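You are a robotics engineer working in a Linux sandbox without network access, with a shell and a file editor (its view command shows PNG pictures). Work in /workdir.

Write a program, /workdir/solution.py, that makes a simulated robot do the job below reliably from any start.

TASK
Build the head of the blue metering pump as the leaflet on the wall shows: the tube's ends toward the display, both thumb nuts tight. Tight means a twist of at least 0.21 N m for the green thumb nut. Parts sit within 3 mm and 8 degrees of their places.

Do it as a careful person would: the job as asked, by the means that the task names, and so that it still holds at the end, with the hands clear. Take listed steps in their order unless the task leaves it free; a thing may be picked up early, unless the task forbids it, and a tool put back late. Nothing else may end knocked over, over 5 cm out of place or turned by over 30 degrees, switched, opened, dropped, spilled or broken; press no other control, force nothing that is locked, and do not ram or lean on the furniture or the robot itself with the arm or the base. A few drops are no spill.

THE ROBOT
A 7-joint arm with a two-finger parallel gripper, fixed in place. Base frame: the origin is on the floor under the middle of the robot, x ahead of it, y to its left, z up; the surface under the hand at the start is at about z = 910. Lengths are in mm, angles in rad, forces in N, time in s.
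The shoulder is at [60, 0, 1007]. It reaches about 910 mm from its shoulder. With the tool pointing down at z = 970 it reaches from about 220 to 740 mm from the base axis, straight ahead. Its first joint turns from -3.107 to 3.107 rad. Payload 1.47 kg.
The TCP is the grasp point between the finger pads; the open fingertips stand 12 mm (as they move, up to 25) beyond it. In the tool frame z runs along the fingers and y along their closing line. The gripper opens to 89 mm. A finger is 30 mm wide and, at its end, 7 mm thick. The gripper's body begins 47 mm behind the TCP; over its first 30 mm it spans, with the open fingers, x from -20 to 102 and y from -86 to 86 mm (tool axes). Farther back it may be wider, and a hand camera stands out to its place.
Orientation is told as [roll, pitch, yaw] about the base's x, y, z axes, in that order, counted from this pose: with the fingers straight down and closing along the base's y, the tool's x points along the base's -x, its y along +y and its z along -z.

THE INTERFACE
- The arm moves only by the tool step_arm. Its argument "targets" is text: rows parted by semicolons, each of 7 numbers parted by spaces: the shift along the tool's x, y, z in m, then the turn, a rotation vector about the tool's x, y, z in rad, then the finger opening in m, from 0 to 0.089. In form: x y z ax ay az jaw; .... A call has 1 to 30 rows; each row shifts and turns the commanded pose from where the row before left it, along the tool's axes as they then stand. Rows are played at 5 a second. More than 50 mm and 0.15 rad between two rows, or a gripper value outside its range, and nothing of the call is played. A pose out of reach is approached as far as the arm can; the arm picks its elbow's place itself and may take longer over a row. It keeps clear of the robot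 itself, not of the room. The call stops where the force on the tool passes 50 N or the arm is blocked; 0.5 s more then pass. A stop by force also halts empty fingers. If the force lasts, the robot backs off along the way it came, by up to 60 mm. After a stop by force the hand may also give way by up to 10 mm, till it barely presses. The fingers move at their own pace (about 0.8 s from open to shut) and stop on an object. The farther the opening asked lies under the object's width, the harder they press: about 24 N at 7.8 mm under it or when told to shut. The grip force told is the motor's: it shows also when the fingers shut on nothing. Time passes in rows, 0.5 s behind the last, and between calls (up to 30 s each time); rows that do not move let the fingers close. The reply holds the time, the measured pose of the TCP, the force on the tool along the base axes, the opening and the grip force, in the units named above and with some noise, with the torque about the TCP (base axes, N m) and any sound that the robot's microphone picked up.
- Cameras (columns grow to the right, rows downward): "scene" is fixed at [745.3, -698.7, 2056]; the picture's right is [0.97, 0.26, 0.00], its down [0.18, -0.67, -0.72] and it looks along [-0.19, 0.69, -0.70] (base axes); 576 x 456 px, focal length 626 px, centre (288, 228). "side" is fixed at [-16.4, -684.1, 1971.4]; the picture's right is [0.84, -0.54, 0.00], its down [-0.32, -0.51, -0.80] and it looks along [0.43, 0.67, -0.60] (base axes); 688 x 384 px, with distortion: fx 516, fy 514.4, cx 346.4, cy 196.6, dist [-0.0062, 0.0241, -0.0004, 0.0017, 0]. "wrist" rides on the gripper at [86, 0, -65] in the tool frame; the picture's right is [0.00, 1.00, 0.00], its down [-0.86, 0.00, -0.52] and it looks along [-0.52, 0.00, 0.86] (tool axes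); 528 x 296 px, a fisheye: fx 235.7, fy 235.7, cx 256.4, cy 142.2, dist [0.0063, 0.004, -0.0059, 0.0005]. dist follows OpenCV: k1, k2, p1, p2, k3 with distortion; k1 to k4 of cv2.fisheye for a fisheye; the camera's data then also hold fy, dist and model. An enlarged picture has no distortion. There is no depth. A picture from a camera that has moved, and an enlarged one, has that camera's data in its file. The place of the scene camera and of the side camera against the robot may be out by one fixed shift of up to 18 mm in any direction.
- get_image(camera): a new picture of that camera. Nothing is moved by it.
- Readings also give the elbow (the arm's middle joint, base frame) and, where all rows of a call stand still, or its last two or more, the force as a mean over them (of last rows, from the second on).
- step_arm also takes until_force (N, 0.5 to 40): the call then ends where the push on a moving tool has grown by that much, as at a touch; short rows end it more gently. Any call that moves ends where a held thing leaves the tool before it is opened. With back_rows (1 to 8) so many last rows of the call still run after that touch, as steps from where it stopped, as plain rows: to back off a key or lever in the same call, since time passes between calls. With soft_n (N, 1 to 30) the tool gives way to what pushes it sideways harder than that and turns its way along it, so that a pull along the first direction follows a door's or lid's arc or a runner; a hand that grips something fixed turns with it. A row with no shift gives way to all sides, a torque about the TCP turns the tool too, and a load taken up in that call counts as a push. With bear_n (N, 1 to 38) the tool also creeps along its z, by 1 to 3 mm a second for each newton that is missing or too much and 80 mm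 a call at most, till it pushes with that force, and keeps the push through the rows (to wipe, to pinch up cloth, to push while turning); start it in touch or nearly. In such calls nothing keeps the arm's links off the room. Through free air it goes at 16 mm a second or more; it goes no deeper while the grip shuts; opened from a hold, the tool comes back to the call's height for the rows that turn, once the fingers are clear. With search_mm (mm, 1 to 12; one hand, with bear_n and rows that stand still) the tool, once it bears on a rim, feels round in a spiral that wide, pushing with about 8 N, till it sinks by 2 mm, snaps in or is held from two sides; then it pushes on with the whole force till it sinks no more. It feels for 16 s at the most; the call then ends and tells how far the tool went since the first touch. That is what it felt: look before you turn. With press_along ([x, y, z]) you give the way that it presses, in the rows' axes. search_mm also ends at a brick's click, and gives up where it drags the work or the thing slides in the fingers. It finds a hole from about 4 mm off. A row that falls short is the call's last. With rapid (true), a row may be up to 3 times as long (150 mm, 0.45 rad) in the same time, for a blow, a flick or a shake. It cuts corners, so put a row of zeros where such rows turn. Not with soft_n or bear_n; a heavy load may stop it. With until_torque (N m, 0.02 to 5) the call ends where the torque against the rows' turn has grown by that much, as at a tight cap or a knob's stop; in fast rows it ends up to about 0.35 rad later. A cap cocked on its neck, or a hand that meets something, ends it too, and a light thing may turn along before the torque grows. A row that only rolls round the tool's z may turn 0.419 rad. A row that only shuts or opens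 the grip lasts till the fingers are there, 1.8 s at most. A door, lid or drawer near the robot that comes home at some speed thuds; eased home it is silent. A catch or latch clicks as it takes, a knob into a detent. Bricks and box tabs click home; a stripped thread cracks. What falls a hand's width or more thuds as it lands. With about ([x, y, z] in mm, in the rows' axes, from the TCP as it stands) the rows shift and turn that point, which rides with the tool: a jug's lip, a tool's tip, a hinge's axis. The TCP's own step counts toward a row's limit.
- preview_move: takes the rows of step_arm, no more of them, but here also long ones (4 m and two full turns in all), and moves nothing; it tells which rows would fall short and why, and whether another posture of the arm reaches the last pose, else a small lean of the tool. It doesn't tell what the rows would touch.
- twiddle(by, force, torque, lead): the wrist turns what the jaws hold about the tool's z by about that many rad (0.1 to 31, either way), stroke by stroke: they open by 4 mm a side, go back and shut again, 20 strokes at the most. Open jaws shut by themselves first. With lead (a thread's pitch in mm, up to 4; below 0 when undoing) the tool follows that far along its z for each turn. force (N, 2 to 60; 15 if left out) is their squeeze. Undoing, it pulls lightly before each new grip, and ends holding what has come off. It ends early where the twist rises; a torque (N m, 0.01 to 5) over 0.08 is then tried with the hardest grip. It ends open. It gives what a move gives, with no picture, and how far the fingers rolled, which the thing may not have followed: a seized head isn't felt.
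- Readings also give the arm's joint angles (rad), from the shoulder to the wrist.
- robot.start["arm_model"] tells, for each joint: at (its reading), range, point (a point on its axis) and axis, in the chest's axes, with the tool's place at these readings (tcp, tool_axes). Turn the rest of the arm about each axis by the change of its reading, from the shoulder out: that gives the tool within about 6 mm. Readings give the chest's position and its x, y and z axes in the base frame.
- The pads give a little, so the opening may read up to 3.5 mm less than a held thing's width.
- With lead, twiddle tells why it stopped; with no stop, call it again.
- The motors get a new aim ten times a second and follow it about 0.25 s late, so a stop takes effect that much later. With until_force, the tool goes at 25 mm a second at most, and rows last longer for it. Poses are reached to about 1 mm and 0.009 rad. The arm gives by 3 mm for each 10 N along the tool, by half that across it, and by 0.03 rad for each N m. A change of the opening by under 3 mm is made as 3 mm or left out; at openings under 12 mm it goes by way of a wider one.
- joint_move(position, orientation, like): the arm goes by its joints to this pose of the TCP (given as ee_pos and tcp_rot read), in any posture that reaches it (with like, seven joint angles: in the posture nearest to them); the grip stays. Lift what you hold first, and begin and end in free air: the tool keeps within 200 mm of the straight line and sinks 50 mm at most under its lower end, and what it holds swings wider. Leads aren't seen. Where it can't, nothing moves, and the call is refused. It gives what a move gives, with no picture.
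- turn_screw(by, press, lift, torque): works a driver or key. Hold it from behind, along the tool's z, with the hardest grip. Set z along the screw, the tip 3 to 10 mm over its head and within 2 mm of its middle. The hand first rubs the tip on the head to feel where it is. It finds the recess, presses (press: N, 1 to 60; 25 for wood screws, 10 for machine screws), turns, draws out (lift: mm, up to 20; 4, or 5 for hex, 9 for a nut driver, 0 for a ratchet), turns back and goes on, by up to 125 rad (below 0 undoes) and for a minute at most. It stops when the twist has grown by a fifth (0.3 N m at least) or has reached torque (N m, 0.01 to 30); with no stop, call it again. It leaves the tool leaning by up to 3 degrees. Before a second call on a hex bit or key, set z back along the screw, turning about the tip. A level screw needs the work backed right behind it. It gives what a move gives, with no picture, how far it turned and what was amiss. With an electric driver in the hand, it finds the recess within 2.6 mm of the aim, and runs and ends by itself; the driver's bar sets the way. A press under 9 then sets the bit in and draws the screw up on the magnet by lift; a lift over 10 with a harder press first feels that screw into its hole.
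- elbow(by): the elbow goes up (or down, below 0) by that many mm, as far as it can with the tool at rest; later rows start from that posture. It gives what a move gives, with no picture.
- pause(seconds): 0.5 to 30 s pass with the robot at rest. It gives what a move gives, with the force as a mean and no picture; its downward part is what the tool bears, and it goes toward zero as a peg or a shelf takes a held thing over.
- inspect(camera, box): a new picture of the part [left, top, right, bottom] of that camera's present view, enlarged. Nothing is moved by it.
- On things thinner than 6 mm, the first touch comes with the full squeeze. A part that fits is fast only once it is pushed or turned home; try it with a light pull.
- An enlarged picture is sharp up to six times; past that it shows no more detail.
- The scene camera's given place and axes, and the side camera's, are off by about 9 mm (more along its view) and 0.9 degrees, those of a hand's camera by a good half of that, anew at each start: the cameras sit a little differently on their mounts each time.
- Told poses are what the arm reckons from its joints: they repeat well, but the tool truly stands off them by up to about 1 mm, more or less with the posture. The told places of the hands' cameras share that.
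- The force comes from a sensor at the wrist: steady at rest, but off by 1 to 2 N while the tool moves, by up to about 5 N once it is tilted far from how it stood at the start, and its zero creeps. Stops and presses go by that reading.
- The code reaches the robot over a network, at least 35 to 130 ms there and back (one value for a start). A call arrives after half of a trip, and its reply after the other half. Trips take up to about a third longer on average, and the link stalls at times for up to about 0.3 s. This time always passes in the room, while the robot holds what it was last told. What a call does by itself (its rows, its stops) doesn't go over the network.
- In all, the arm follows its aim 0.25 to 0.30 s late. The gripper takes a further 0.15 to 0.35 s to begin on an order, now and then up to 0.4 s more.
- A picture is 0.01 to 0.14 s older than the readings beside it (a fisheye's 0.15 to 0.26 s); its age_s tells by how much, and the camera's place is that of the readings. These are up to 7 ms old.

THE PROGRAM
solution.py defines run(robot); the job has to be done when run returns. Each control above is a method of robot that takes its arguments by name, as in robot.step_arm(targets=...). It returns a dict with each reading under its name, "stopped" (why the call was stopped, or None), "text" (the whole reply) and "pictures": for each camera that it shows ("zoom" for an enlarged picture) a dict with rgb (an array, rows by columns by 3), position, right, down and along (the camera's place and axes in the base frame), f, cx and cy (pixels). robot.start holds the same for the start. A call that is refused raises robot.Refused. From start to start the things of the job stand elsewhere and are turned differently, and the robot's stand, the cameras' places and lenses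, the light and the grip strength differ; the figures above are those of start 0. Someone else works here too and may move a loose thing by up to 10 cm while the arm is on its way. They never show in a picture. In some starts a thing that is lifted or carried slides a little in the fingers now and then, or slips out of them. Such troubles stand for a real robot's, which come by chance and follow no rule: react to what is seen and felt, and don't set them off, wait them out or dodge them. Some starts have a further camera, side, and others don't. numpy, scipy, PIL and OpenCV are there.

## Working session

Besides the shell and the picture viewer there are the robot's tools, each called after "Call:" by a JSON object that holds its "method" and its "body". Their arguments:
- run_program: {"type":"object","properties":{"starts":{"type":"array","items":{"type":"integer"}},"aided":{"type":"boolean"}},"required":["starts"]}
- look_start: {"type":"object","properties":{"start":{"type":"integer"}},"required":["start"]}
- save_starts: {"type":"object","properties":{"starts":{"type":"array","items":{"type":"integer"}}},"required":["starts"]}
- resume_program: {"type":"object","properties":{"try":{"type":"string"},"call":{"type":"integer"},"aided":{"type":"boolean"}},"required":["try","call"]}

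Start 0 reads:
time_s: 0.0
ee_pos: [371.6, -123.2, 1269.6]
tcp_rot: [0.0, 0.0, 0.0]
ft_force: [0.0, 0.0, 0.0]
ft_torque: [0.0, 0.0, 0.0]
width: 88.7
grasp_force: 0.1
joint angles: [-0.691, -0.255, 0.229, 1.388, 0.063, 2.0, 2.698]
elbow: [49.0, 25.0, 1302.9]
chest position: [-0.2, 0.1, 1007.0]
chest axes: [[1.0, -0.0002, 0.0], [0.0002, 1.0, 0.0], [0.0, 0.0, 1.0]]
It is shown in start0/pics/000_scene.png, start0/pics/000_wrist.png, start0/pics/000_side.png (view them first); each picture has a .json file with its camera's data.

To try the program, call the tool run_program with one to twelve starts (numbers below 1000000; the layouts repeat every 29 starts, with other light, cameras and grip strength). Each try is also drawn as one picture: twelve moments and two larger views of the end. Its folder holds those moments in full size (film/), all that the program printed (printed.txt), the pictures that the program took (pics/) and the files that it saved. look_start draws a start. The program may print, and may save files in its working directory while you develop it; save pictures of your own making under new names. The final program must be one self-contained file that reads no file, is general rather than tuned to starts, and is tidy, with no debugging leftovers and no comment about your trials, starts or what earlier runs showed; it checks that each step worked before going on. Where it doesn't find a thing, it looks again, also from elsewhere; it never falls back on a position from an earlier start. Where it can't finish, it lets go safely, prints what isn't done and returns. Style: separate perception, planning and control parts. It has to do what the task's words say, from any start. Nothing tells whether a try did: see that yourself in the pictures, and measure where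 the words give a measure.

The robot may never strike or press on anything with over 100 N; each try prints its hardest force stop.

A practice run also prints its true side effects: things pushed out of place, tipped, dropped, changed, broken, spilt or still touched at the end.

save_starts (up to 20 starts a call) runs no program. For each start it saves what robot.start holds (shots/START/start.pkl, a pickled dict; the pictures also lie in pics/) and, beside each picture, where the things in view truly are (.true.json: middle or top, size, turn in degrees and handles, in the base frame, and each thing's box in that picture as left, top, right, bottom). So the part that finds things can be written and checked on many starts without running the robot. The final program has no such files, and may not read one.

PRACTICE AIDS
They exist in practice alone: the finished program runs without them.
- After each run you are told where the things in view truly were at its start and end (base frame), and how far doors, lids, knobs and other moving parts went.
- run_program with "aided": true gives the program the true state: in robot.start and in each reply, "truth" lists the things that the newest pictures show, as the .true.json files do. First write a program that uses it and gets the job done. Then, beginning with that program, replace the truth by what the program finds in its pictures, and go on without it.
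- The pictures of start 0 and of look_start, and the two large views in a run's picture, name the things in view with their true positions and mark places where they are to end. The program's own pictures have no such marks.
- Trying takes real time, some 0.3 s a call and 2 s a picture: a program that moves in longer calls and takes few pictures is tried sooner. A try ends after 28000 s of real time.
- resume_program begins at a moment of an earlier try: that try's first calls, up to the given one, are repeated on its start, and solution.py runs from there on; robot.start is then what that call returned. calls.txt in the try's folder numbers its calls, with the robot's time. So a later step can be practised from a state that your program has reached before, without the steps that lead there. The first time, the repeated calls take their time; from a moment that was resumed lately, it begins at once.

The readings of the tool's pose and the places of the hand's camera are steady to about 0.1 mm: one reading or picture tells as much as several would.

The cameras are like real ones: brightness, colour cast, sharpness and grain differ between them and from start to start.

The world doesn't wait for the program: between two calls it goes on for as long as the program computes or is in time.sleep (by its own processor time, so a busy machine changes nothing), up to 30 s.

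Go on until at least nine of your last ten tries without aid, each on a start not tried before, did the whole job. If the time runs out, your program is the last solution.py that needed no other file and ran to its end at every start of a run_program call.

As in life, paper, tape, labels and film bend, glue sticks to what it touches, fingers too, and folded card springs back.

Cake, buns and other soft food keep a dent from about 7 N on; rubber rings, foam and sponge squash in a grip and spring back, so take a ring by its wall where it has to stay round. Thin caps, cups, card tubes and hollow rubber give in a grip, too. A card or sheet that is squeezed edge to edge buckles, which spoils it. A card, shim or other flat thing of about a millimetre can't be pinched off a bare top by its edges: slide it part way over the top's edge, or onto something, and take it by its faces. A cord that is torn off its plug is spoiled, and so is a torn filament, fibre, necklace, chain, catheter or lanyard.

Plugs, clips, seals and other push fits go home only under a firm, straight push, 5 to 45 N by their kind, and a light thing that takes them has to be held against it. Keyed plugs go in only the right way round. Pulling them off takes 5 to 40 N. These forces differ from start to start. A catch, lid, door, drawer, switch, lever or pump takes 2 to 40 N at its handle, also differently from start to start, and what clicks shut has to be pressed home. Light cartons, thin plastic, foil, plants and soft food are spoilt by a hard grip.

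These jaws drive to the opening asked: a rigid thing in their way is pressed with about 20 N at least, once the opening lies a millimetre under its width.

```bash
cd /workdir; ls -laR . | head -50; cat start0/pics/*.json; nproc; free -g; python3 -c "import cv2, scipy, numpy; print(cv2.__version__, scipy.__version__, numpy.__version__)"; pip list 2>/dev/null
```

```text
.:
total 16
drwxr-xr-x  4 agent agent 4096 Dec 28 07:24 .
drwxr-xr-x 22 root  root  4096 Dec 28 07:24 ..
drwxr-xr-x  2 agent agent 4096 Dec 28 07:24 pics
drwxr-xr-x  3 agent agent 4096 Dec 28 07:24 start0

./pics:
total 8
drwxr-xr-x 2 agent agent 4096 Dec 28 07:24 .
drwxr-xr-x 4 agent agent 4096 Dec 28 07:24 ..

./start0:
total 12
drwxr-xr-x 3 agent agent 4096 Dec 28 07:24 .
drwxr-xr-x 4 agent agent 4096 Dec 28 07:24 ..
drwxr-xr-x 2 agent agent 4096 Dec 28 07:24 pics

./start0/pics:
total 912
drwxr-xr-x 2 agent agent   4096 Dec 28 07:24 .
drwxr-xr-x 3 agent agent   4096 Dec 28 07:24 ..
-rw-r--r-- 1 agent agent    195 Jan  1  1970 000_scene.json
-rw-r--r-- 1 agent agent 380141 Jan  1  1970 000_scene.png
-rw-r--r-- 1 agent agent    275 Jan  1  1970 000_side.json
-rw-r--r-- 1 agent agent 330831 Jan  1  1970 000_side.png
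-rw-r--r-- 1 agent agent    269 Jan  1  1970 000_wrist.json
-rw-r--r-- 1 agent agent 199173 Jan  1  1970 000_wrist.png
{"position": [745.3, -698.7, 2056.0], "right": [0.9658, 0.2594, 0.0], "down": [0.1808, -0.673, -0.7172], "along": [-0.1861, 0.6927, -0.6969], "f": 626.4, "cx": 288.0, "cy": 228.0, "age_s": 0.076}{"position": [-16.4, -684.1, 1971.4], "right": [0.8419, -0.5396, 0.0], "down": [-0.3244, -0.5062, -0.7991], "along": [0.4312, 0.6728, -0.6012], "f": 516.0, "cx": 346.4, "cy": 196.6, "fy": 514.4, "dist": [-0.0062, 0.0241, -0.0004, 0.0017, 0], "model": "radial", "age_s": 0.05}{"position": [285.5, -122.9, 1333.8], "right": [0.0006, 1.0, 0.0014], "down": [0.8562, -0.0013, 0.5168], "along": [0.5168, 0.0008, -0.8562], "f": 235.7, "cx": 256.4, "cy": 142.2, "fy": 235.7, "dist": [0.0063, 0.004, -0.0059, 0.0005], "model": "fisheye", "age_s": 0.202}2
               total        used        free      shared  buff/cache   available
Mem:               3           0           3           0           0           3
Swap:              0           0           0
4.12.0 1.16.1 2.3.5
```

View /workdir/start0/pics/000_scene.png

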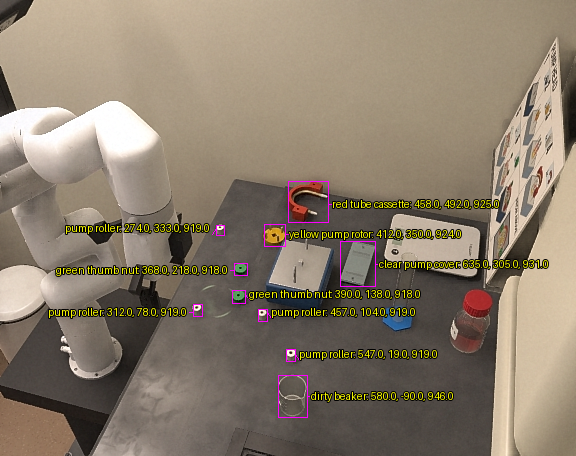

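View /workdir/start0/pics/000_wrist.png

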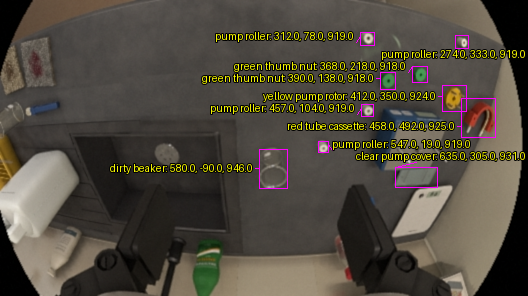

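View /workdir/start0/pics/000_side.png

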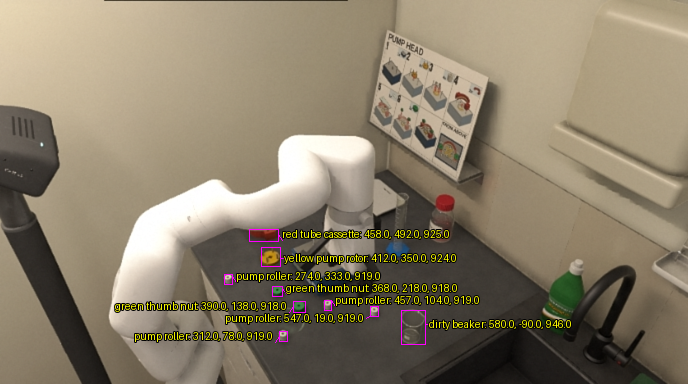

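```bash
cd /workdir; cat > solution.py <<'EOF'
def run(robot):
    s = robot.start
    for k, v in s.items():
        if k != 'pictures':
            print(k, v)
    r = robot.inspect(camera='side', box=[360, 20, 500, 190])
    print(r['text'])
    print({k: (v if k != 'rgb' else v.shape) for k, v in r['pictures']['zoom'].items()})
    r = robot.inspect(camera='side', box=[365, 25, 435, 105])
    r = robot.inspect(camera='side', box=[420, 45, 495, 135])
    r = robot.inspect(camera='side', box=[365, 80, 435, 160])
    r = robot.inspect(camera='side', box=[410, 105, 485, 185])
    r = robot.inspect(camera='scene', box=[180, 170, 400, 370])
    r = robot.inspect(camera='scene', box=[250, 170, 390, 300])
EOF
```

```text
(no output)
```

Call:
{"method": "run_program", "body": {"starts": [0], "aided": true}}

```text
start 0: the program ran to its end; ended at 0 s after 7 calls; force stops 0; side effects: none; picture: runs/001_start0/film.png
truly, at the start (base frame, mm): yellow pump rotor middle [412.0, 350.0, 924.0], turned 43.0 degrees; pump roller middle [457.0, 104.0, 919.0], turned -21.0 degrees; pump roller middle [312.0, 78.0, 919.0], turned -62.0 degrees; pump roller middle [274.0, 333.0, 919.0], turned 169.0 degrees; pump roller middle [547.0, 19.0, 919.0], turned 140.0 degrees; red tube cassette middle [458.0, 492.0, 925.0], turned 81.0 degrees; clear pump cover middle [635.0, 305.0, 931.0], turned -92.0 degrees; green thumb nut middle [368.0, 218.0, 918.0], turned -67.0 degrees; green thumb nut middle [390.0, 138.0, 918.0], turned -67.0 degrees; dirty beaker middle [580.0, -90.0, 946.0], turned -30.0 degrees
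truly, at the end (base frame, mm): yellow pump rotor middle [412.0, 350.0, 924.0], turned 43.0 degrees; pump roller middle [457.0, 104.0, 919.0], turned -21.0 degrees; pump roller middle [312.0, 78.0, 919.0], turned -62.0 degrees; pump roller middle [274.0, 333.0, 919.0], turned 169.0 degrees; pump roller middle [547.0, 19.0, 919.0], turned 140.0 degrees; red tube cassette middle [458.0, 492.0, 925.0], turned 81.0 degrees; clear pump cover middle [635.0, 305.0, 931.0], turned -92.0 degrees; green thumb nut middle [368.0, 218.0, 918.0], turned -67.0 degrees; green thumb nut middle [390.0, 138.0, 918.0], turned -67.0 degrees; dirty beaker middle [580.0, -90.0, 946.0], turned -30.0 degrees
ruth [{'name': 'yellow pump rotor', 'centre': [412.0, 350.0, 924.0], 'size': [54.0, 54.0, 28.0], 'yaw': 43.0, 'tilt': 0, 'foot_top_z': [910.0, 938.0]}, {'name': 'pump roller', 'centre': [457.0, 104.0, 919.0], 'size': [19.0, 19.0, 18.0], 'yaw': -21.0, 'tilt': 0, 'foot_top_z': [910.0, 928.0]}, {'name': 'pump roller', 'centre': [312.0, 78.0, 919.0], 'size': [19.0, 19.0, 18.0], 'yaw': -62.0, 'tilt': 0, 'foot_top_z': [910.0, 928.0]}, {'name': 'pump roller', 'centre': [274.0, 333.0, 919.0], 'size': [19.0, 19.0, 18.0], 'yaw': 169.0, 'tilt': 0, 'foot_top_z': [910.0, 928.0]}, {'name': 'pump roller', 'centre': [547.0, 19.0, 919.0], 'size': [19.0, 19.0, 18.0], 'yaw': 140.0, 'tilt': 0, 'foot_top_z': [910.0, 928.0]}, {'name': 'red tube cassette', 'centre': [458.0, 492.0, 925.0], 'size': [128.0, 94.0, 30.0], 'yaw': 81.0, 'tilt': 0, 'foot_top_z': [910.0, 940.0]}, {'name': 'clear pump cover', 'centre': [635.0, 305.0, 931.0], 'size': [128.0, 56.0, 6.0], 'yaw': -92.0, 'tilt': 0, 'foot_top_z': [928.0, 934.0]}, {'name': 'green thumb nut', 'centre': [368.0, 218.0, 918.0], 'size': [28.0, 28.0, 16.0], 'yaw': -67.0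, 'tilt': 0, 'foot_top_z': [910.0, 926.0]}, {'name': 'green thumb nut', 'centre': [390.0, 138.0, 918.0], 'size': [28.0, 28.0, 16.0], 'yaw': -67.0, 'tilt': 0, 'foot_top_z': [910.0, 926.0]}, {'name': 'dirty beaker', 'centre': [580.0, -90.0, 946.0], 'size': [54.0, 53.0, 71.0], 'yaw': -30.0, 'tilt': 0, 'foot_top_z': [910.0, 981.0]}]
arm_model {'at': [-0.6908, -0.25464, 0.22829, 1.38806, 0.06301, 2.00085, 2.69776], 'range': [[-3.05433, 3.05433], [-2.02458, 2.05949], [-3.05433, 3.05433], [-0.05236, 3.15905], [-3.05433, 3.05433], [-1.65806, 3.10669], [-3.05433, 3.05433]], 'point': [[60.0, 0.0, 0.0], [60.0, 0.0, 0.0], [3.1, 47.0, 283.6], [48.8, 24.7, 296.4], [303.0, -90.6, 509.6], [303.0, -90.6, 509.6], [371.6, -123.2, 412.6]], 'axis': [[0.0, 0.0, 1.0], [0.6371, 0.7708, 0.0], [-0.1942, 0.1605, 0.9678], [0.4518, 0.8903, -0.057], [0.821, -0.3899, 0.4171], [0.4289, 0.9034, 0.0003], [0.0003, 0.0001, -1.0]], 'slides': [False, False, False, False, False, False, False], 'tcp': [371.7, -123.2, 262.8], 'tool_axes': [[-1.0, -0.0006, -0.0003], [-0.0006, 1.0, 0.0001], [0.0003, 0.0001, -1.0]]}
2.24 times; it has an f, cx and cy of its own
{'position': array([ -16.4, -684.1, 1971.4]), 'right': array([ 0.8419, -0.5396,  0.    ]), 'down': array([-0.3244, -0.5062, -0.7991]), 'along': array([ 0.4312,  0.6728, -0.6012]), 'f': 1156.2, 'cx': 156.9, 'cy': 396.9, 'age_s': 0.09, 'rgb': (382, 688, 3)}
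```

Call:
{"method": "save_starts", "body": {"starts": [0,1,2,3,4,5,6,7,8,9,10,11,12,13,14]}}

```text
shots/0: start.pkl, pics/000_scene.true.json, pics/000_wrist.true.json, pics/000_side.true.json
shots/1: start.pkl, pics/000_scene.true.json, pics/000_wrist.true.json, pics/000_side.true.json
shots/2: start.pkl, pics/000_scene.true.json, pics/000_wrist.true.json, pics/000_side.true.json
shots/3: start.pkl, pics/000_scene.true.json, pics/000_wrist.true.json, pics/000_side.true.json
shots/4: start.pkl, pics/000_scene.true.json, pics/000_wrist.true.json, pics/000_side.true.json
shots/5: start.pkl, pics/000_scene.true.json, pics/000_wrist.true.json, pics/000_side.true.json
shots/6: start.pkl, pics/000_scene.true.json, pics/000_wrist.true.json, pics/000_side.true.json
shots/7: start.pkl, pics/000_scene.true.json, pics/000_wrist.true.json, pics/000_side.true.json
shots/8: start.pkl, pics/000_scene.true.json, pics/000_wrist.true.json, pics/000_side.true.json
shots/9: start.pkl, pics/000_scene.true.json, pics/000_wrist.true.json, pics/000_side.true.json
shots/10: start.pkl, pics/000_scene.true.json, pics/000_wrist.true.json, pics/000_side.true.json
shots/11: start.pkl, pics/000_scene.true.json, pics/000_wrist.true.json, pics/000_side.true.json
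shots/12: start.pkl, pics/000_scene.true.json, pics/000_wrist.true.json, pics/000_side.true.json
shots/13: start.pkl, pics/000_scene.true.json, pics/000_wrist.true.json, pics/000_side.true.json
shots/14: start.pkl, pics/000_scene.true.json, pics/000_wrist.true.json, pics/000_side.true.json
```

```bash
cd /workdir; ls -R runs/001_start0 | head -50; cat runs/001_start0/printed.txt | cut -c1-600; cat shots/0/pics/000_scene.true.json; cat runs/001_start0/calls.txt
```

```text
runs/001_start0:
calls.txt
film
film.png
pics
printed.txt
solution.py

runs/001_start0/film:
00_0s.png
01_0s.png
02_0s.png
03_0s.png
04_0s.png
05_0s.png
06_0s.png
07_0s.png
08_0s.png
09_0s.png
10_0s.png
11_0s.png

runs/001_start0/pics:
000_scene.json
000_scene.png
000_side.json
000_side.png
000_wrist.json
000_wrist.png
001_zoom.json
001_zoom.png
002_zoom.json
002_zoom.png
003_zoom.json
003_zoom.png
004_zoom.json
004_zoom.png
005_zoom.json
005_zoom.png
006_zoom.json
006_zoom.png
007_zoom.json
007_zoom.png
stopped None
text time_s: 0.0
ee_pos: [371.6, -123.2, 1269.6]
tcp_rot: [0.0, 0.0, 0.0]
ft_force: [0.0, 0.0, 0.0]
ft_torque: [0.0, 0.0, 0.0]
width: 88.7
grasp_force: 0.1
joint angles: [-0.691, -0.255, 0.229, 1.388, 0.063, 2.0, 2.698]
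elbow: [49.0, 25.0, 1302.9]
chest position: [-0.2, 0.1, 1007.0]
chest axes: [[1.0, -0.0002, 0.0], [0.0002, 1.0, 0.0], [0.0, 0.0, 1.0]]
time_s 0.0
ee_pos [371.6, -123.2, 1269.6]
tcp_rot [0.0, 0.0, 0.0]
ft_force [0.0, 0.0, 0.0]
ft_torque [0.0, 0.0, 0.0]
width 88.7
grasp_force 0.1
joint angles [-0.691, -0.255, 0.229, 1.388, 0.063, 2.0, 2.698]
elbow [49.0, 25.0, 1302.9]
chest position [-0.2, 0.1, 1007.0]
chest axes [[1.0, -0.0002, 0.0], [0.0002, 1.0, 0.0], [0.0, 0.0, 1.0]]
truth [{'name': 'yellow pump rotor', 'centre': [412.0, 350.0, 924.0], 'size': [54.0, 54.0, 28.0], 'yaw': 43.0, 'tilt': 0, 'foot_top_z': [910.0, 938.0]}, {'name': 'pump roller', 'centre': [457.0, 104.0, 919.0], 'size': [19.0, 19.0, 18.0], 'yaw': -21.0, 'tilt': 0, 'foot_top_z': [910.0, 928.0]}, {'name': 'pump roller', 'centre': [312.0, 78.0, 919.0], 'size': [19.0, 19.0, 18.0], 'yaw': -62.0, 'tilt': 0, 'foot_top_z': [910.0, 928.0]}, {'name': 'pump roller', 'centre': [274.0, 333.0, 919.0], 'size': [19.0, 19.0, 18.0], 'yaw': 169.0, 'tilt': 0, 'foot_top_z': [910.0, 928.0]}, {'name': 'pump roller', '
arm_model {'at': [-0.6908, -0.25464, 0.22829, 1.38806, 0.06301, 2.00085, 2.69776], 'range': [[-3.05433, 3.05433], [-2.02458, 2.05949], [-3.05433, 3.05433], [-0.05236, 3.15905], [-3.05433, 3.05433], [-1.65806, 3.10669], [-3.05433, 3.05433]], 'point': [[60.0, 0.0, 0.0], [60.0, 0.0, 0.0], [3.1, 47.0, 283.6], [48.8, 24.7, 296.4], [303.0, -90.6, 509.6], [303.0, -90.6, 509.6], [371.6, -123.2, 412.6]], 'axis': [[0.0, 0.0, 1.0], [0.6371, 0.7708, 0.0], [-0.1942, 0.1605, 0.9678], [0.4518, 0.8903, -0.057], [0.821, -0.3899, 0.4171], [0.4289, 0.9034, 0.0003], [0.0003, 0.0001, -1.0]], 'slides': [False, Fals
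2.24 times; it has an f, cx and cy of its own
{'position': array([ -16.4, -684.1, 1971.4]), 'right': array([ 0.8419, -0.5396,  0.    ]), 'down': array([-0.3244, -0.5062, -0.7991]), 'along': array([ 0.4312,  0.6728, -0.6012]), 'f': 1156.2, 'cx': 156.9, 'cy': 396.9, 'age_s': 0.09, 'rgb': (382, 688, 3)}
{"time_s": 0.0, "things": [{"name": "yellow pump rotor", "centre": [412.0, 350.0, 924.0], "size": [54.0, 54.0, 28.0], "yaw": 43.0, "tilt": 0, "foot_top_z": [910.0, 938.0], "box": [264, 224, 285, 246]}, {"name": "pump roller", "centre": [457.0, 104.0, 919.0], "size": [19.0, 19.0, 18.0], "yaw": -21.0, "tilt": 0, "foot_top_z": [910.0, 928.0], "box": [258, 309, 267, 321]}, {"name": "pump roller", "centre": [312.0, 78.0, 919.0], "size": [19.0, 19.0, 18.0], "yaw": -62.0, "tilt": 0, "foot_top_z": [910.0, 928.0], "box": [193, 304, 202, 316]}, {"name": "pump roller", "centre": [274.0, 333.0, 919.0], "size": [19.0, 19.0, 18.0], "yaw": 169.0, "tilt": 0, "foot_top_z": [910.0, 928.0], "box": [216, 225, 224, 235]}, {"name": "pump roller", "centre": [547.0, 19.0, 919.0], "size": [19.0, 19.0, 18.0], "yaw": 140.0, "tilt": 0, "foot_top_z": [910.0, 928.0], "box": [286, 349, 295, 361]}, {"name": "red tube cassette", "centre": [458.0, 492.0, 925.0], "size": [128.0, 94.0, 30.0], "yaw": 81.0, "tilt": 0, "foot_top_z": [910.0, 940.0], "box": [288, 181, 328, 222]}, {"name": "clear pump cover", "centre": [635.0, 305.0, 931.0], "size": [128.0, 56.0, 6.0], "yaw": -92.0, "tilt": 0, "foot_top_z": [928.0, 934.0], "box": [340, 241, 375, 286]}, {"name": "green thumb nut", "centre": [368.0, 218.0, 918.0], "size": [28.0, 28.0, 16.0], "yaw": -67.0, "tilt": 0, "foot_top_z": [910.0, 926.0], "box": [234, 263, 247, 275]}, {"name": "green thumb nut", "centre": [390.0, 138.0, 918.0], "size": [28.0, 28.0, 16.0], "yaw":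 -67.0, "tilt": 0, "foot_top_z": [910.0, 926.0], "box": [232, 290, 245, 303]}, {"name": "dirty beaker", "centre": [580.0, -90.0, 946.0], "size": [54.0, 53.0, 71.0], "yaw": -30.0, "tilt": 0, "foot_top_z": [910.0, 981.0], "box": [278, 375, 307, 417]}]}1 0.0 s inspect
2 0.1 s inspect
3 0.1 s inspect
4 0.2 s inspect
5 0.2 s inspect
6 0.3 s inspect
7 0.3 s inspect
```

View /workdir/runs/001_start0/pics/001_zoom.png

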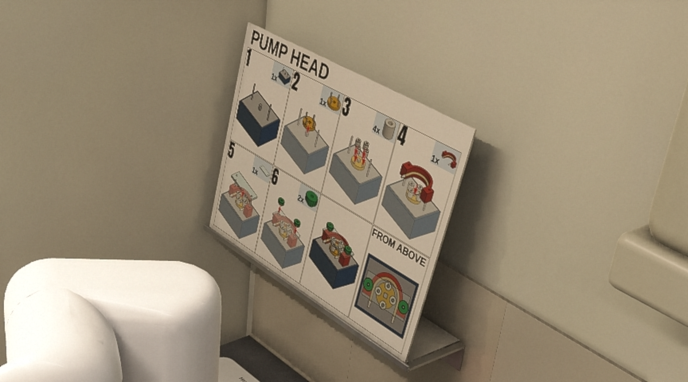

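View /workdir/runs/001_start0/pics/002_zoom.png

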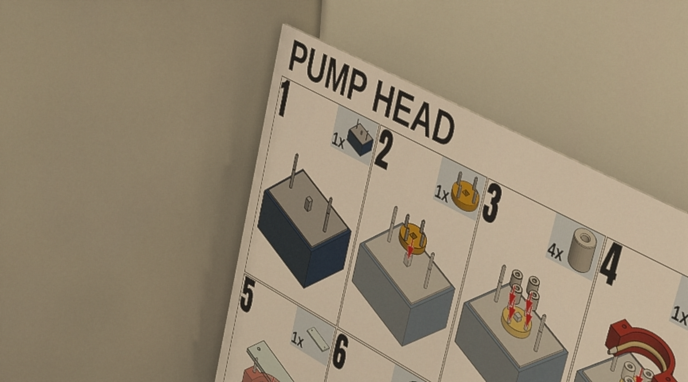

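View /workdir/runs/001_start0/pics/005_zoom.png

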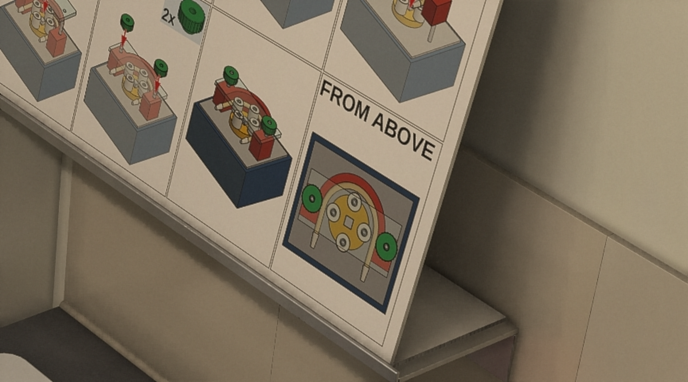

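View /workdir/runs/001_start0/pics/006_zoom.png

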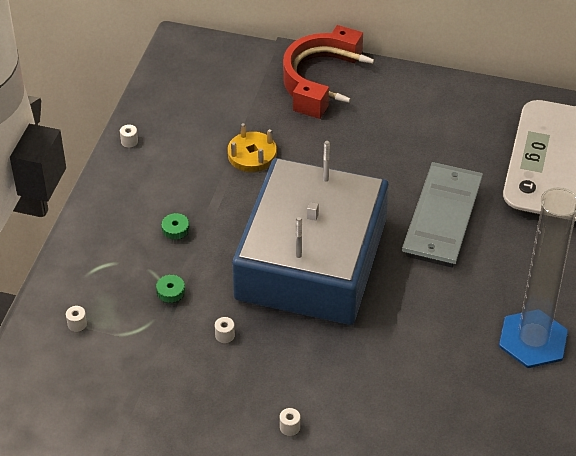

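View /workdir/runs/001_start0/pics/007_zoom.png

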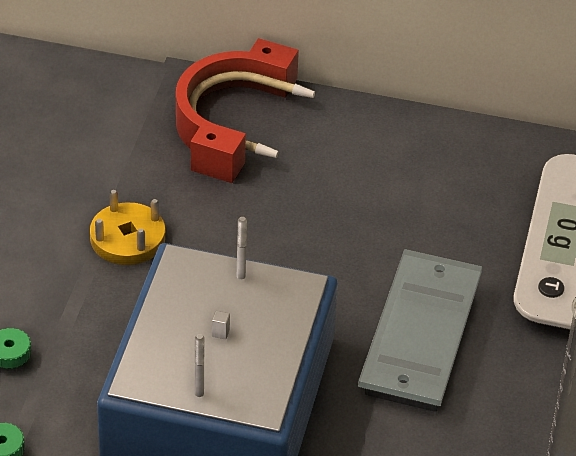

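View /workdir/runs/001_start0/film.png

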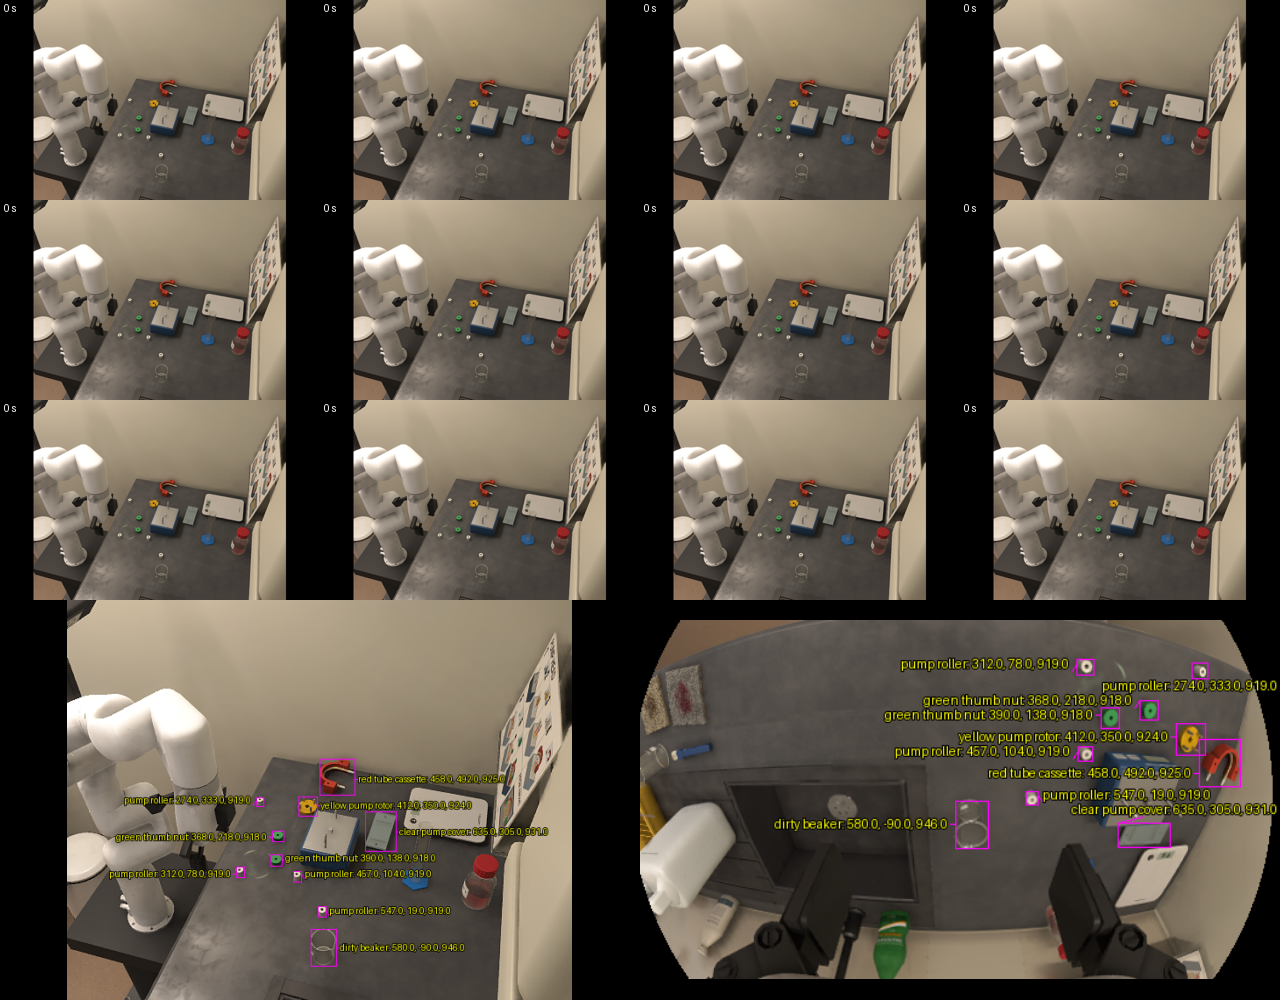

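```bash
cd /workdir; mkdir -p dev; cat > dev/montage.py <<'EOF'
import sys, pickle, numpy as np, cv2
def load(s):
    return pickle.load(open(f'/workdir/shots/{s}/start.pkl','rb'))
if __name__=='__main__':
    cam=sys.argv[1]; out=sys.argv[2]; starts=[int(a) for a in sys.argv[3:]]
    ims=[]
    for s in starts:
        d=load(s)
        if cam not in d['pictures']: continue
        im=d['pictures'][cam]['rgb'][...,::-1].copy()
        cv2.putText(im,str(s),(5,25),0,0.8,(0,255,255),2)
        ims.append(im)
    H=max(i.shape[0] for i in ims); W=max(i.shape[1] for i in ims)
    n=3
    rows=(len(ims)+n-1)//n
    M=np.zeros((rows*H,n*W,3),np.uint8)
    for k,i in enumerate(ims):
        M[(k//n)*H:(k//n)*H+i.shape[0],(k%n)*W:(k%n)*W+i.shape[1]]=i
    cv2.imwrite(out,M)
EOF
python3 dev/montage.py scene dev/m1.png 1 2 3 4 5 6 7 8 9; python3 dev/montage.py wrist dev/m2.png 1 2 3 4 5 6 7 8 9 10 11 12
python3 - <<'EOF'
import pickle, json, numpy as np
np.set_printoptions(precision=2, suppress=True, linewidth=200)
for s in range(15):
    d=pickle.load(open(f'/workdir/shots/{s}/start.pkl','rb'))
    print(s, d['ee_pos'], d['tcp_rot'], d['chest position'], list(d['pictures']), d['width'])
    for c,p in d['pictures'].items():
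        print('    ',c,p['rgb'].shape,p['position'],p['along'],p['f'],p['cx'],p['cy'],p.get('model'),p.get('dist'))
EOF
```

```text
0 [371.6, -123.2, 1269.6] [0.0, 0.0, 0.0] [-0.2, 0.1, 1007.0] ['scene', 'wrist', 'side'] 88.7
     scene (456, 576, 3) [ 745.3 -698.7 2056. ] [-0.19  0.69 -0.7 ] 626.4 288.0 228.0 None None
     wrist (296, 528, 3) [ 285.5 -122.9 1333.8] [ 0.52  0.   -0.86] 235.7 256.4 142.2 fisheye [ 0.01  0.   -0.01  0.  ]
     side (384, 688, 3) [ -16.4 -684.1 1971.4] [ 0.43  0.67 -0.6 ] 516.0 346.4 196.6 radial [-0.01  0.02 -0.    0.    0.  ]
1 [62.2, 314.3, 1263.3] [0.0, 0.0, 0.0] [0.0, -0.1, 1007.0] ['scene', 'wrist', 'side'] 88.9
     scene (456, 576, 3) [ 455.8 -480.4 2054.6] [-0.12  0.72 -0.68] 604.3 288.0 228.0 None None
     wrist (296, 528, 3) [ -24.7  314.4 1327.6] [ 0.52  0.   -0.86] 235.7 256.4 142.2 fisheye [ 0.01  0.   -0.01  0.  ]
     side (384, 688, 3) [ 999.8  260.2 1809.8] [-0.65  0.25 -0.72] 503.9 346.4 196.6 radial [-0.01  0.02 -0.    0.    0.  ]
2 [345.2, 236.5, 1240.1] [0.0, 0.0, 0.002] [0.1, 0.0, 1007.0] ['scene', 'wrist', 'side'] 88.8
     scene (456, 576, 3) [ 707.8 -281.9 1453.3] [-0.51  0.79 -0.35] 519.8 288.0 228.0 None None
     wrist (296, 528, 3) [ 258.8  236.7 1304.5] [ 0.52  0.   -0.86] 235.7 256.4 142.2 fisheye [ 0.01  0.   -0.01  0.  ]
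     side (384, 688, 3) [ 798.6  392.4 1935.9] [-0.51  0.24 -0.83] 491.3 346.4 196.6 radial [-0.01  0.02 -0.    0.    0.  ]
3 [320.2, 26.3, 1272.8] [0.0, -0.005, -0.004] [0.0, -0.1, 1007.1] ['scene', 'wrist', 'side'] 88.8
     scene (456, 576, 3) [ 395.1 -495.  1603.8] [ 0.14  0.84 -0.52] 504.2 288.0 228.0 None None
     wrist (296, 528, 3) [ 234.    26.9 1336.6] [ 0.52 -0.   -0.85] 235.7 256.4 142.2 fisheye [ 0.01  0.   -0.01  0.  ]
     side (384, 688, 3) [ -70.1 -805.4 1351.5] [ 0.5   0.84 -0.19] 516.0 346.4 196.6 radial [-0.01  0.02 -0.    0.    0.  ]
4 [304.6, 101.4, 1229.2] [0.002, -0.002, 0.0] [0.4, 0.0, 1007.0] ['scene', 'wrist', 'side'] 88.8
     scene (456, 576, 3) [ 145.8 -650.7 1361.7] [ 0.37  0.88 -0.29] 569.8 288.0 228.0 None None
     wrist (296, 528, 3) [ 218.2  100.9 1293.4] [ 0.52  0.   -0.86] 235.7 256.4 142.2 fisheye [ 0.01  0.   -0.01  0.  ]
     side (384, 688, 3) [ 818.7 -313.3 1843.5] [-0.28  0.58 -0.76] 509.0 346.4 196.6 radial [-0.01  0.02 -0.    0.    0.  ]
5 [410.5, 37.3, 1211.6] [0.0, 0.0, 0.0] [-0.0, -0.1, 1006.9] ['scene', 'wrist', 'side'] 88.7
     scene (456, 576, 3) [ 384.9 -517.1 1646.1] [ 0.14  0.83 -0.54] 527.3 288.0 228.0 None None
     wrist (296, 528, 3) [ 324.    37.  1275.8] [ 0.52  0.   -0.86] 235.7 256.4 142.2 fisheye [ 0.01  0.   -0.01  0.  ]
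     side (384, 688, 3) [-105.8 -845.4 1388.3] [ 0.49  0.85 -0.21] 516.0 346.4 196.6 radial [-0.01  0.02 -0.    0.    0.  ]
6 [390.5, -35.1, 1255.5] [0.0, 0.0, 0.0] [0.1, -0.0, 1007.1] ['scene', 'wrist', 'side'] 88.7
     scene (456, 576, 3) [ 215.3 -480.9 1743.1] [ 0.3   0.74 -0.6 ] 519.6 288.0 228.0 None None
     wrist (296, 528, 3) [ 303.9  -35.1 1319.8] [ 0.52 -0.   -0.86] 235.7 256.4 142.2 fisheye [ 0.01  0.   -0.01  0.  ]
     side (384, 688, 3) [ 839.2 -571.8 2116.3] [-0.23  0.59 -0.77] 516.0 346.4 196.6 radial [-0.01  0.02 -0.    0.    0.  ]
7 [247.7, 297.7, 1261.9] [0.002, -0.002, 0.0] [-0.2, -0.1, 1007.0] ['scene', 'wrist', 'side'] 88.8
     scene (456, 576, 3) [ 379.1 -273.3 1892.8] [ 0.23  0.61 -0.76] 487.2 288.0 228.0 None None
     wrist (296, 528, 3) [ 161.3  298.  1326.1] [ 0.52  0.   -0.86] 235.7 256.4 142.2 fisheye [ 0.01  0.   -0.01  0.  ]
     side (384, 688, 3) [ 103.9 -872.2 1534.7] [ 0.29  0.9  -0.31] 516.0 346.4 196.6 radial [-0.01  0.02 -0.    0.    0.  ]
8 [304.9, 245.8, 1261.8] [0.0, 0.0, 0.0] [-0.1, 0.1, 1007.0] ['scene', 'wrist', 'side'] 88.8
     scene (456, 576, 3) [  94.3 -485.8 1603.6] [ 0.5   0.72 -0.48] 559.2 288.0 228.0 None None
     wrist (296, 528, 3) [ 218.2  245.5 1326.2] [ 0.52  0.   -0.86] 235.7 256.4 142.2 fisheye [ 0.01  0.   -0.01  0.  ]
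     side (384, 688, 3) [ 714.  -556.  1601.8] [-0.16  0.83 -0.53] 439.4 346.4 196.6 radial [-0.01  0.02 -0.    0.    0.  ]
9 [376.2, 107.4, 1230.2] [-0.003, 0.002, -0.004] [-0.0, 0.1, 1007.0] ['scene', 'wrist', 'side'] 88.8
     scene (456, 576, 3) [ 173.4 -782.9 1346.1] [ 0.38  0.89 -0.27] 582.7 288.0 228.0 None None
     wrist (296, 528, 3) [ 290.5  108.  1294.7] [ 0.52 -0.01 -0.86] 235.7 256.4 142.2 fisheye [ 0.01  0.   -0.01  0.  ]
     side (384, 688, 3) [ 806.8 -504.2 1816.6] [-0.27  0.65 -0.71] 507.8 346.4 196.6 radial [-0.01  0.02 -0.    0.    0.  ]
10 [286.9, 144.4, 1206.9] [0.002, 0.0, -0.002] [0.2, -0.1, 1007.0] ['scene', 'wrist', 'side'] 88.9
     scene (456, 576, 3) [ 299.5 -591.8 1694.3] [ 0.18  0.8  -0.57] 523.9 288.0 228.0 None None
     wrist (296, 528, 3) [ 200.5  143.6 1271.3] [ 0.52  0.   -0.85] 235.7 256.4 142.2 fisheye [ 0.01  0.   -0.01  0.  ]
     side (384, 688, 3) [ 806.3 -326.6 1861. ] [-0.29  0.58 -0.76] 516.0 346.4 196.6 radial [-0.01  0.02 -0.    0.    0.  ]
11 [374.4, 270.9, 1214.9] [0.0, 0.002, 0.002] [-0.0, 0.2, 1006.9] ['scene', 'wrist', 'side'] 88.8
     scene (456, 576, 3) [ 395.6 -600.  1607.9] [ 0.13  0.85 -0.5 ] 531.7 288.0 228.0 None None
     wrist (296, 528, 3) [ 287.8  270.3 1279.4] [ 0.52  0.   -0.86] 235.7 256.4 142.2 fisheye [ 0.01  0.   -0.01  0.  ]
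     side (384, 688, 3) [ 462.7  -96.  2049.1] [ 0.07  0.39 -0.92] 403.9 346.4 196.6 radial [-0.01  0.02 -0.    0.    0.  ]
12 [403.8, 226.3, 1210.1] [-0.002, 0.0, -0.002] [0.2, -0.1, 1007.2] ['scene', 'wrist', 'side'] 88.9
     scene (456, 576, 3) [ 204.3 -571.  2129.6] [ 0.32  0.58 -0.75] 626.4 288.0 228.0 None None
     wrist (296, 528, 3) [ 317.1  226.5 1274.2] [ 0.52 -0.   -0.86] 235.7 256.4 142.2 fisheye [ 0.01  0.   -0.01  0.  ]
     side (384, 688, 3) [ 729.7 -343.3 1871. ] [-0.18  0.55 -0.81] 504.0 346.4 196.6 radial [-0.01  0.02 -0.    0.    0.  ]
13 [311.0, 77.7, 1271.8] [0.002, 0.0, 0.0] [-0.2, -0.1, 1006.9] ['scene', 'wrist', 'side'] 88.7
     scene (456, 576, 3) [ 300.8 -599.7 1618.2] [ 0.18  0.83 -0.52] 506.6 288.0 228.0 None None
     wrist (296, 528, 3) [ 224.9   77.3 1336.2] [ 0.52  0.   -0.86] 235.7 256.4 142.2 fisheye [ 0.01  0.   -0.01  0.  ]
     side (384, 688, 3) [  774.8 -1226.2  1983.8] [-0.18  0.85 -0.5 ] 516.0 346.4 196.6 radial [-0.01  0.02 -0.    0.    0.  ]
14 [328.4, -186.0, 1274.6] [0.0, 0.0, 0.0] [0.1, -0.1, 1007.1] ['scene', 'wrist', 'side'] 88.9
     scene (456, 576, 3) [ 376.2 -704.9 1677.7] [ 0.12  0.82 -0.56] 506.2 288.0 228.0 None None
     wrist (296, 528, 3) [ 241.8 -186.3 1338.6] [ 0.52  0.   -0.86] 235.7 256.4 142.2 fisheye [ 0.01  0.   -0.01  0.  ]
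     side (384, 688, 3) [  78.  -597.8 2192.4] [ 0.31  0.57 -0.76] 512.7 346.4 196.6 radial [-0.01  0.02 -0.    0.    0.  ]
```

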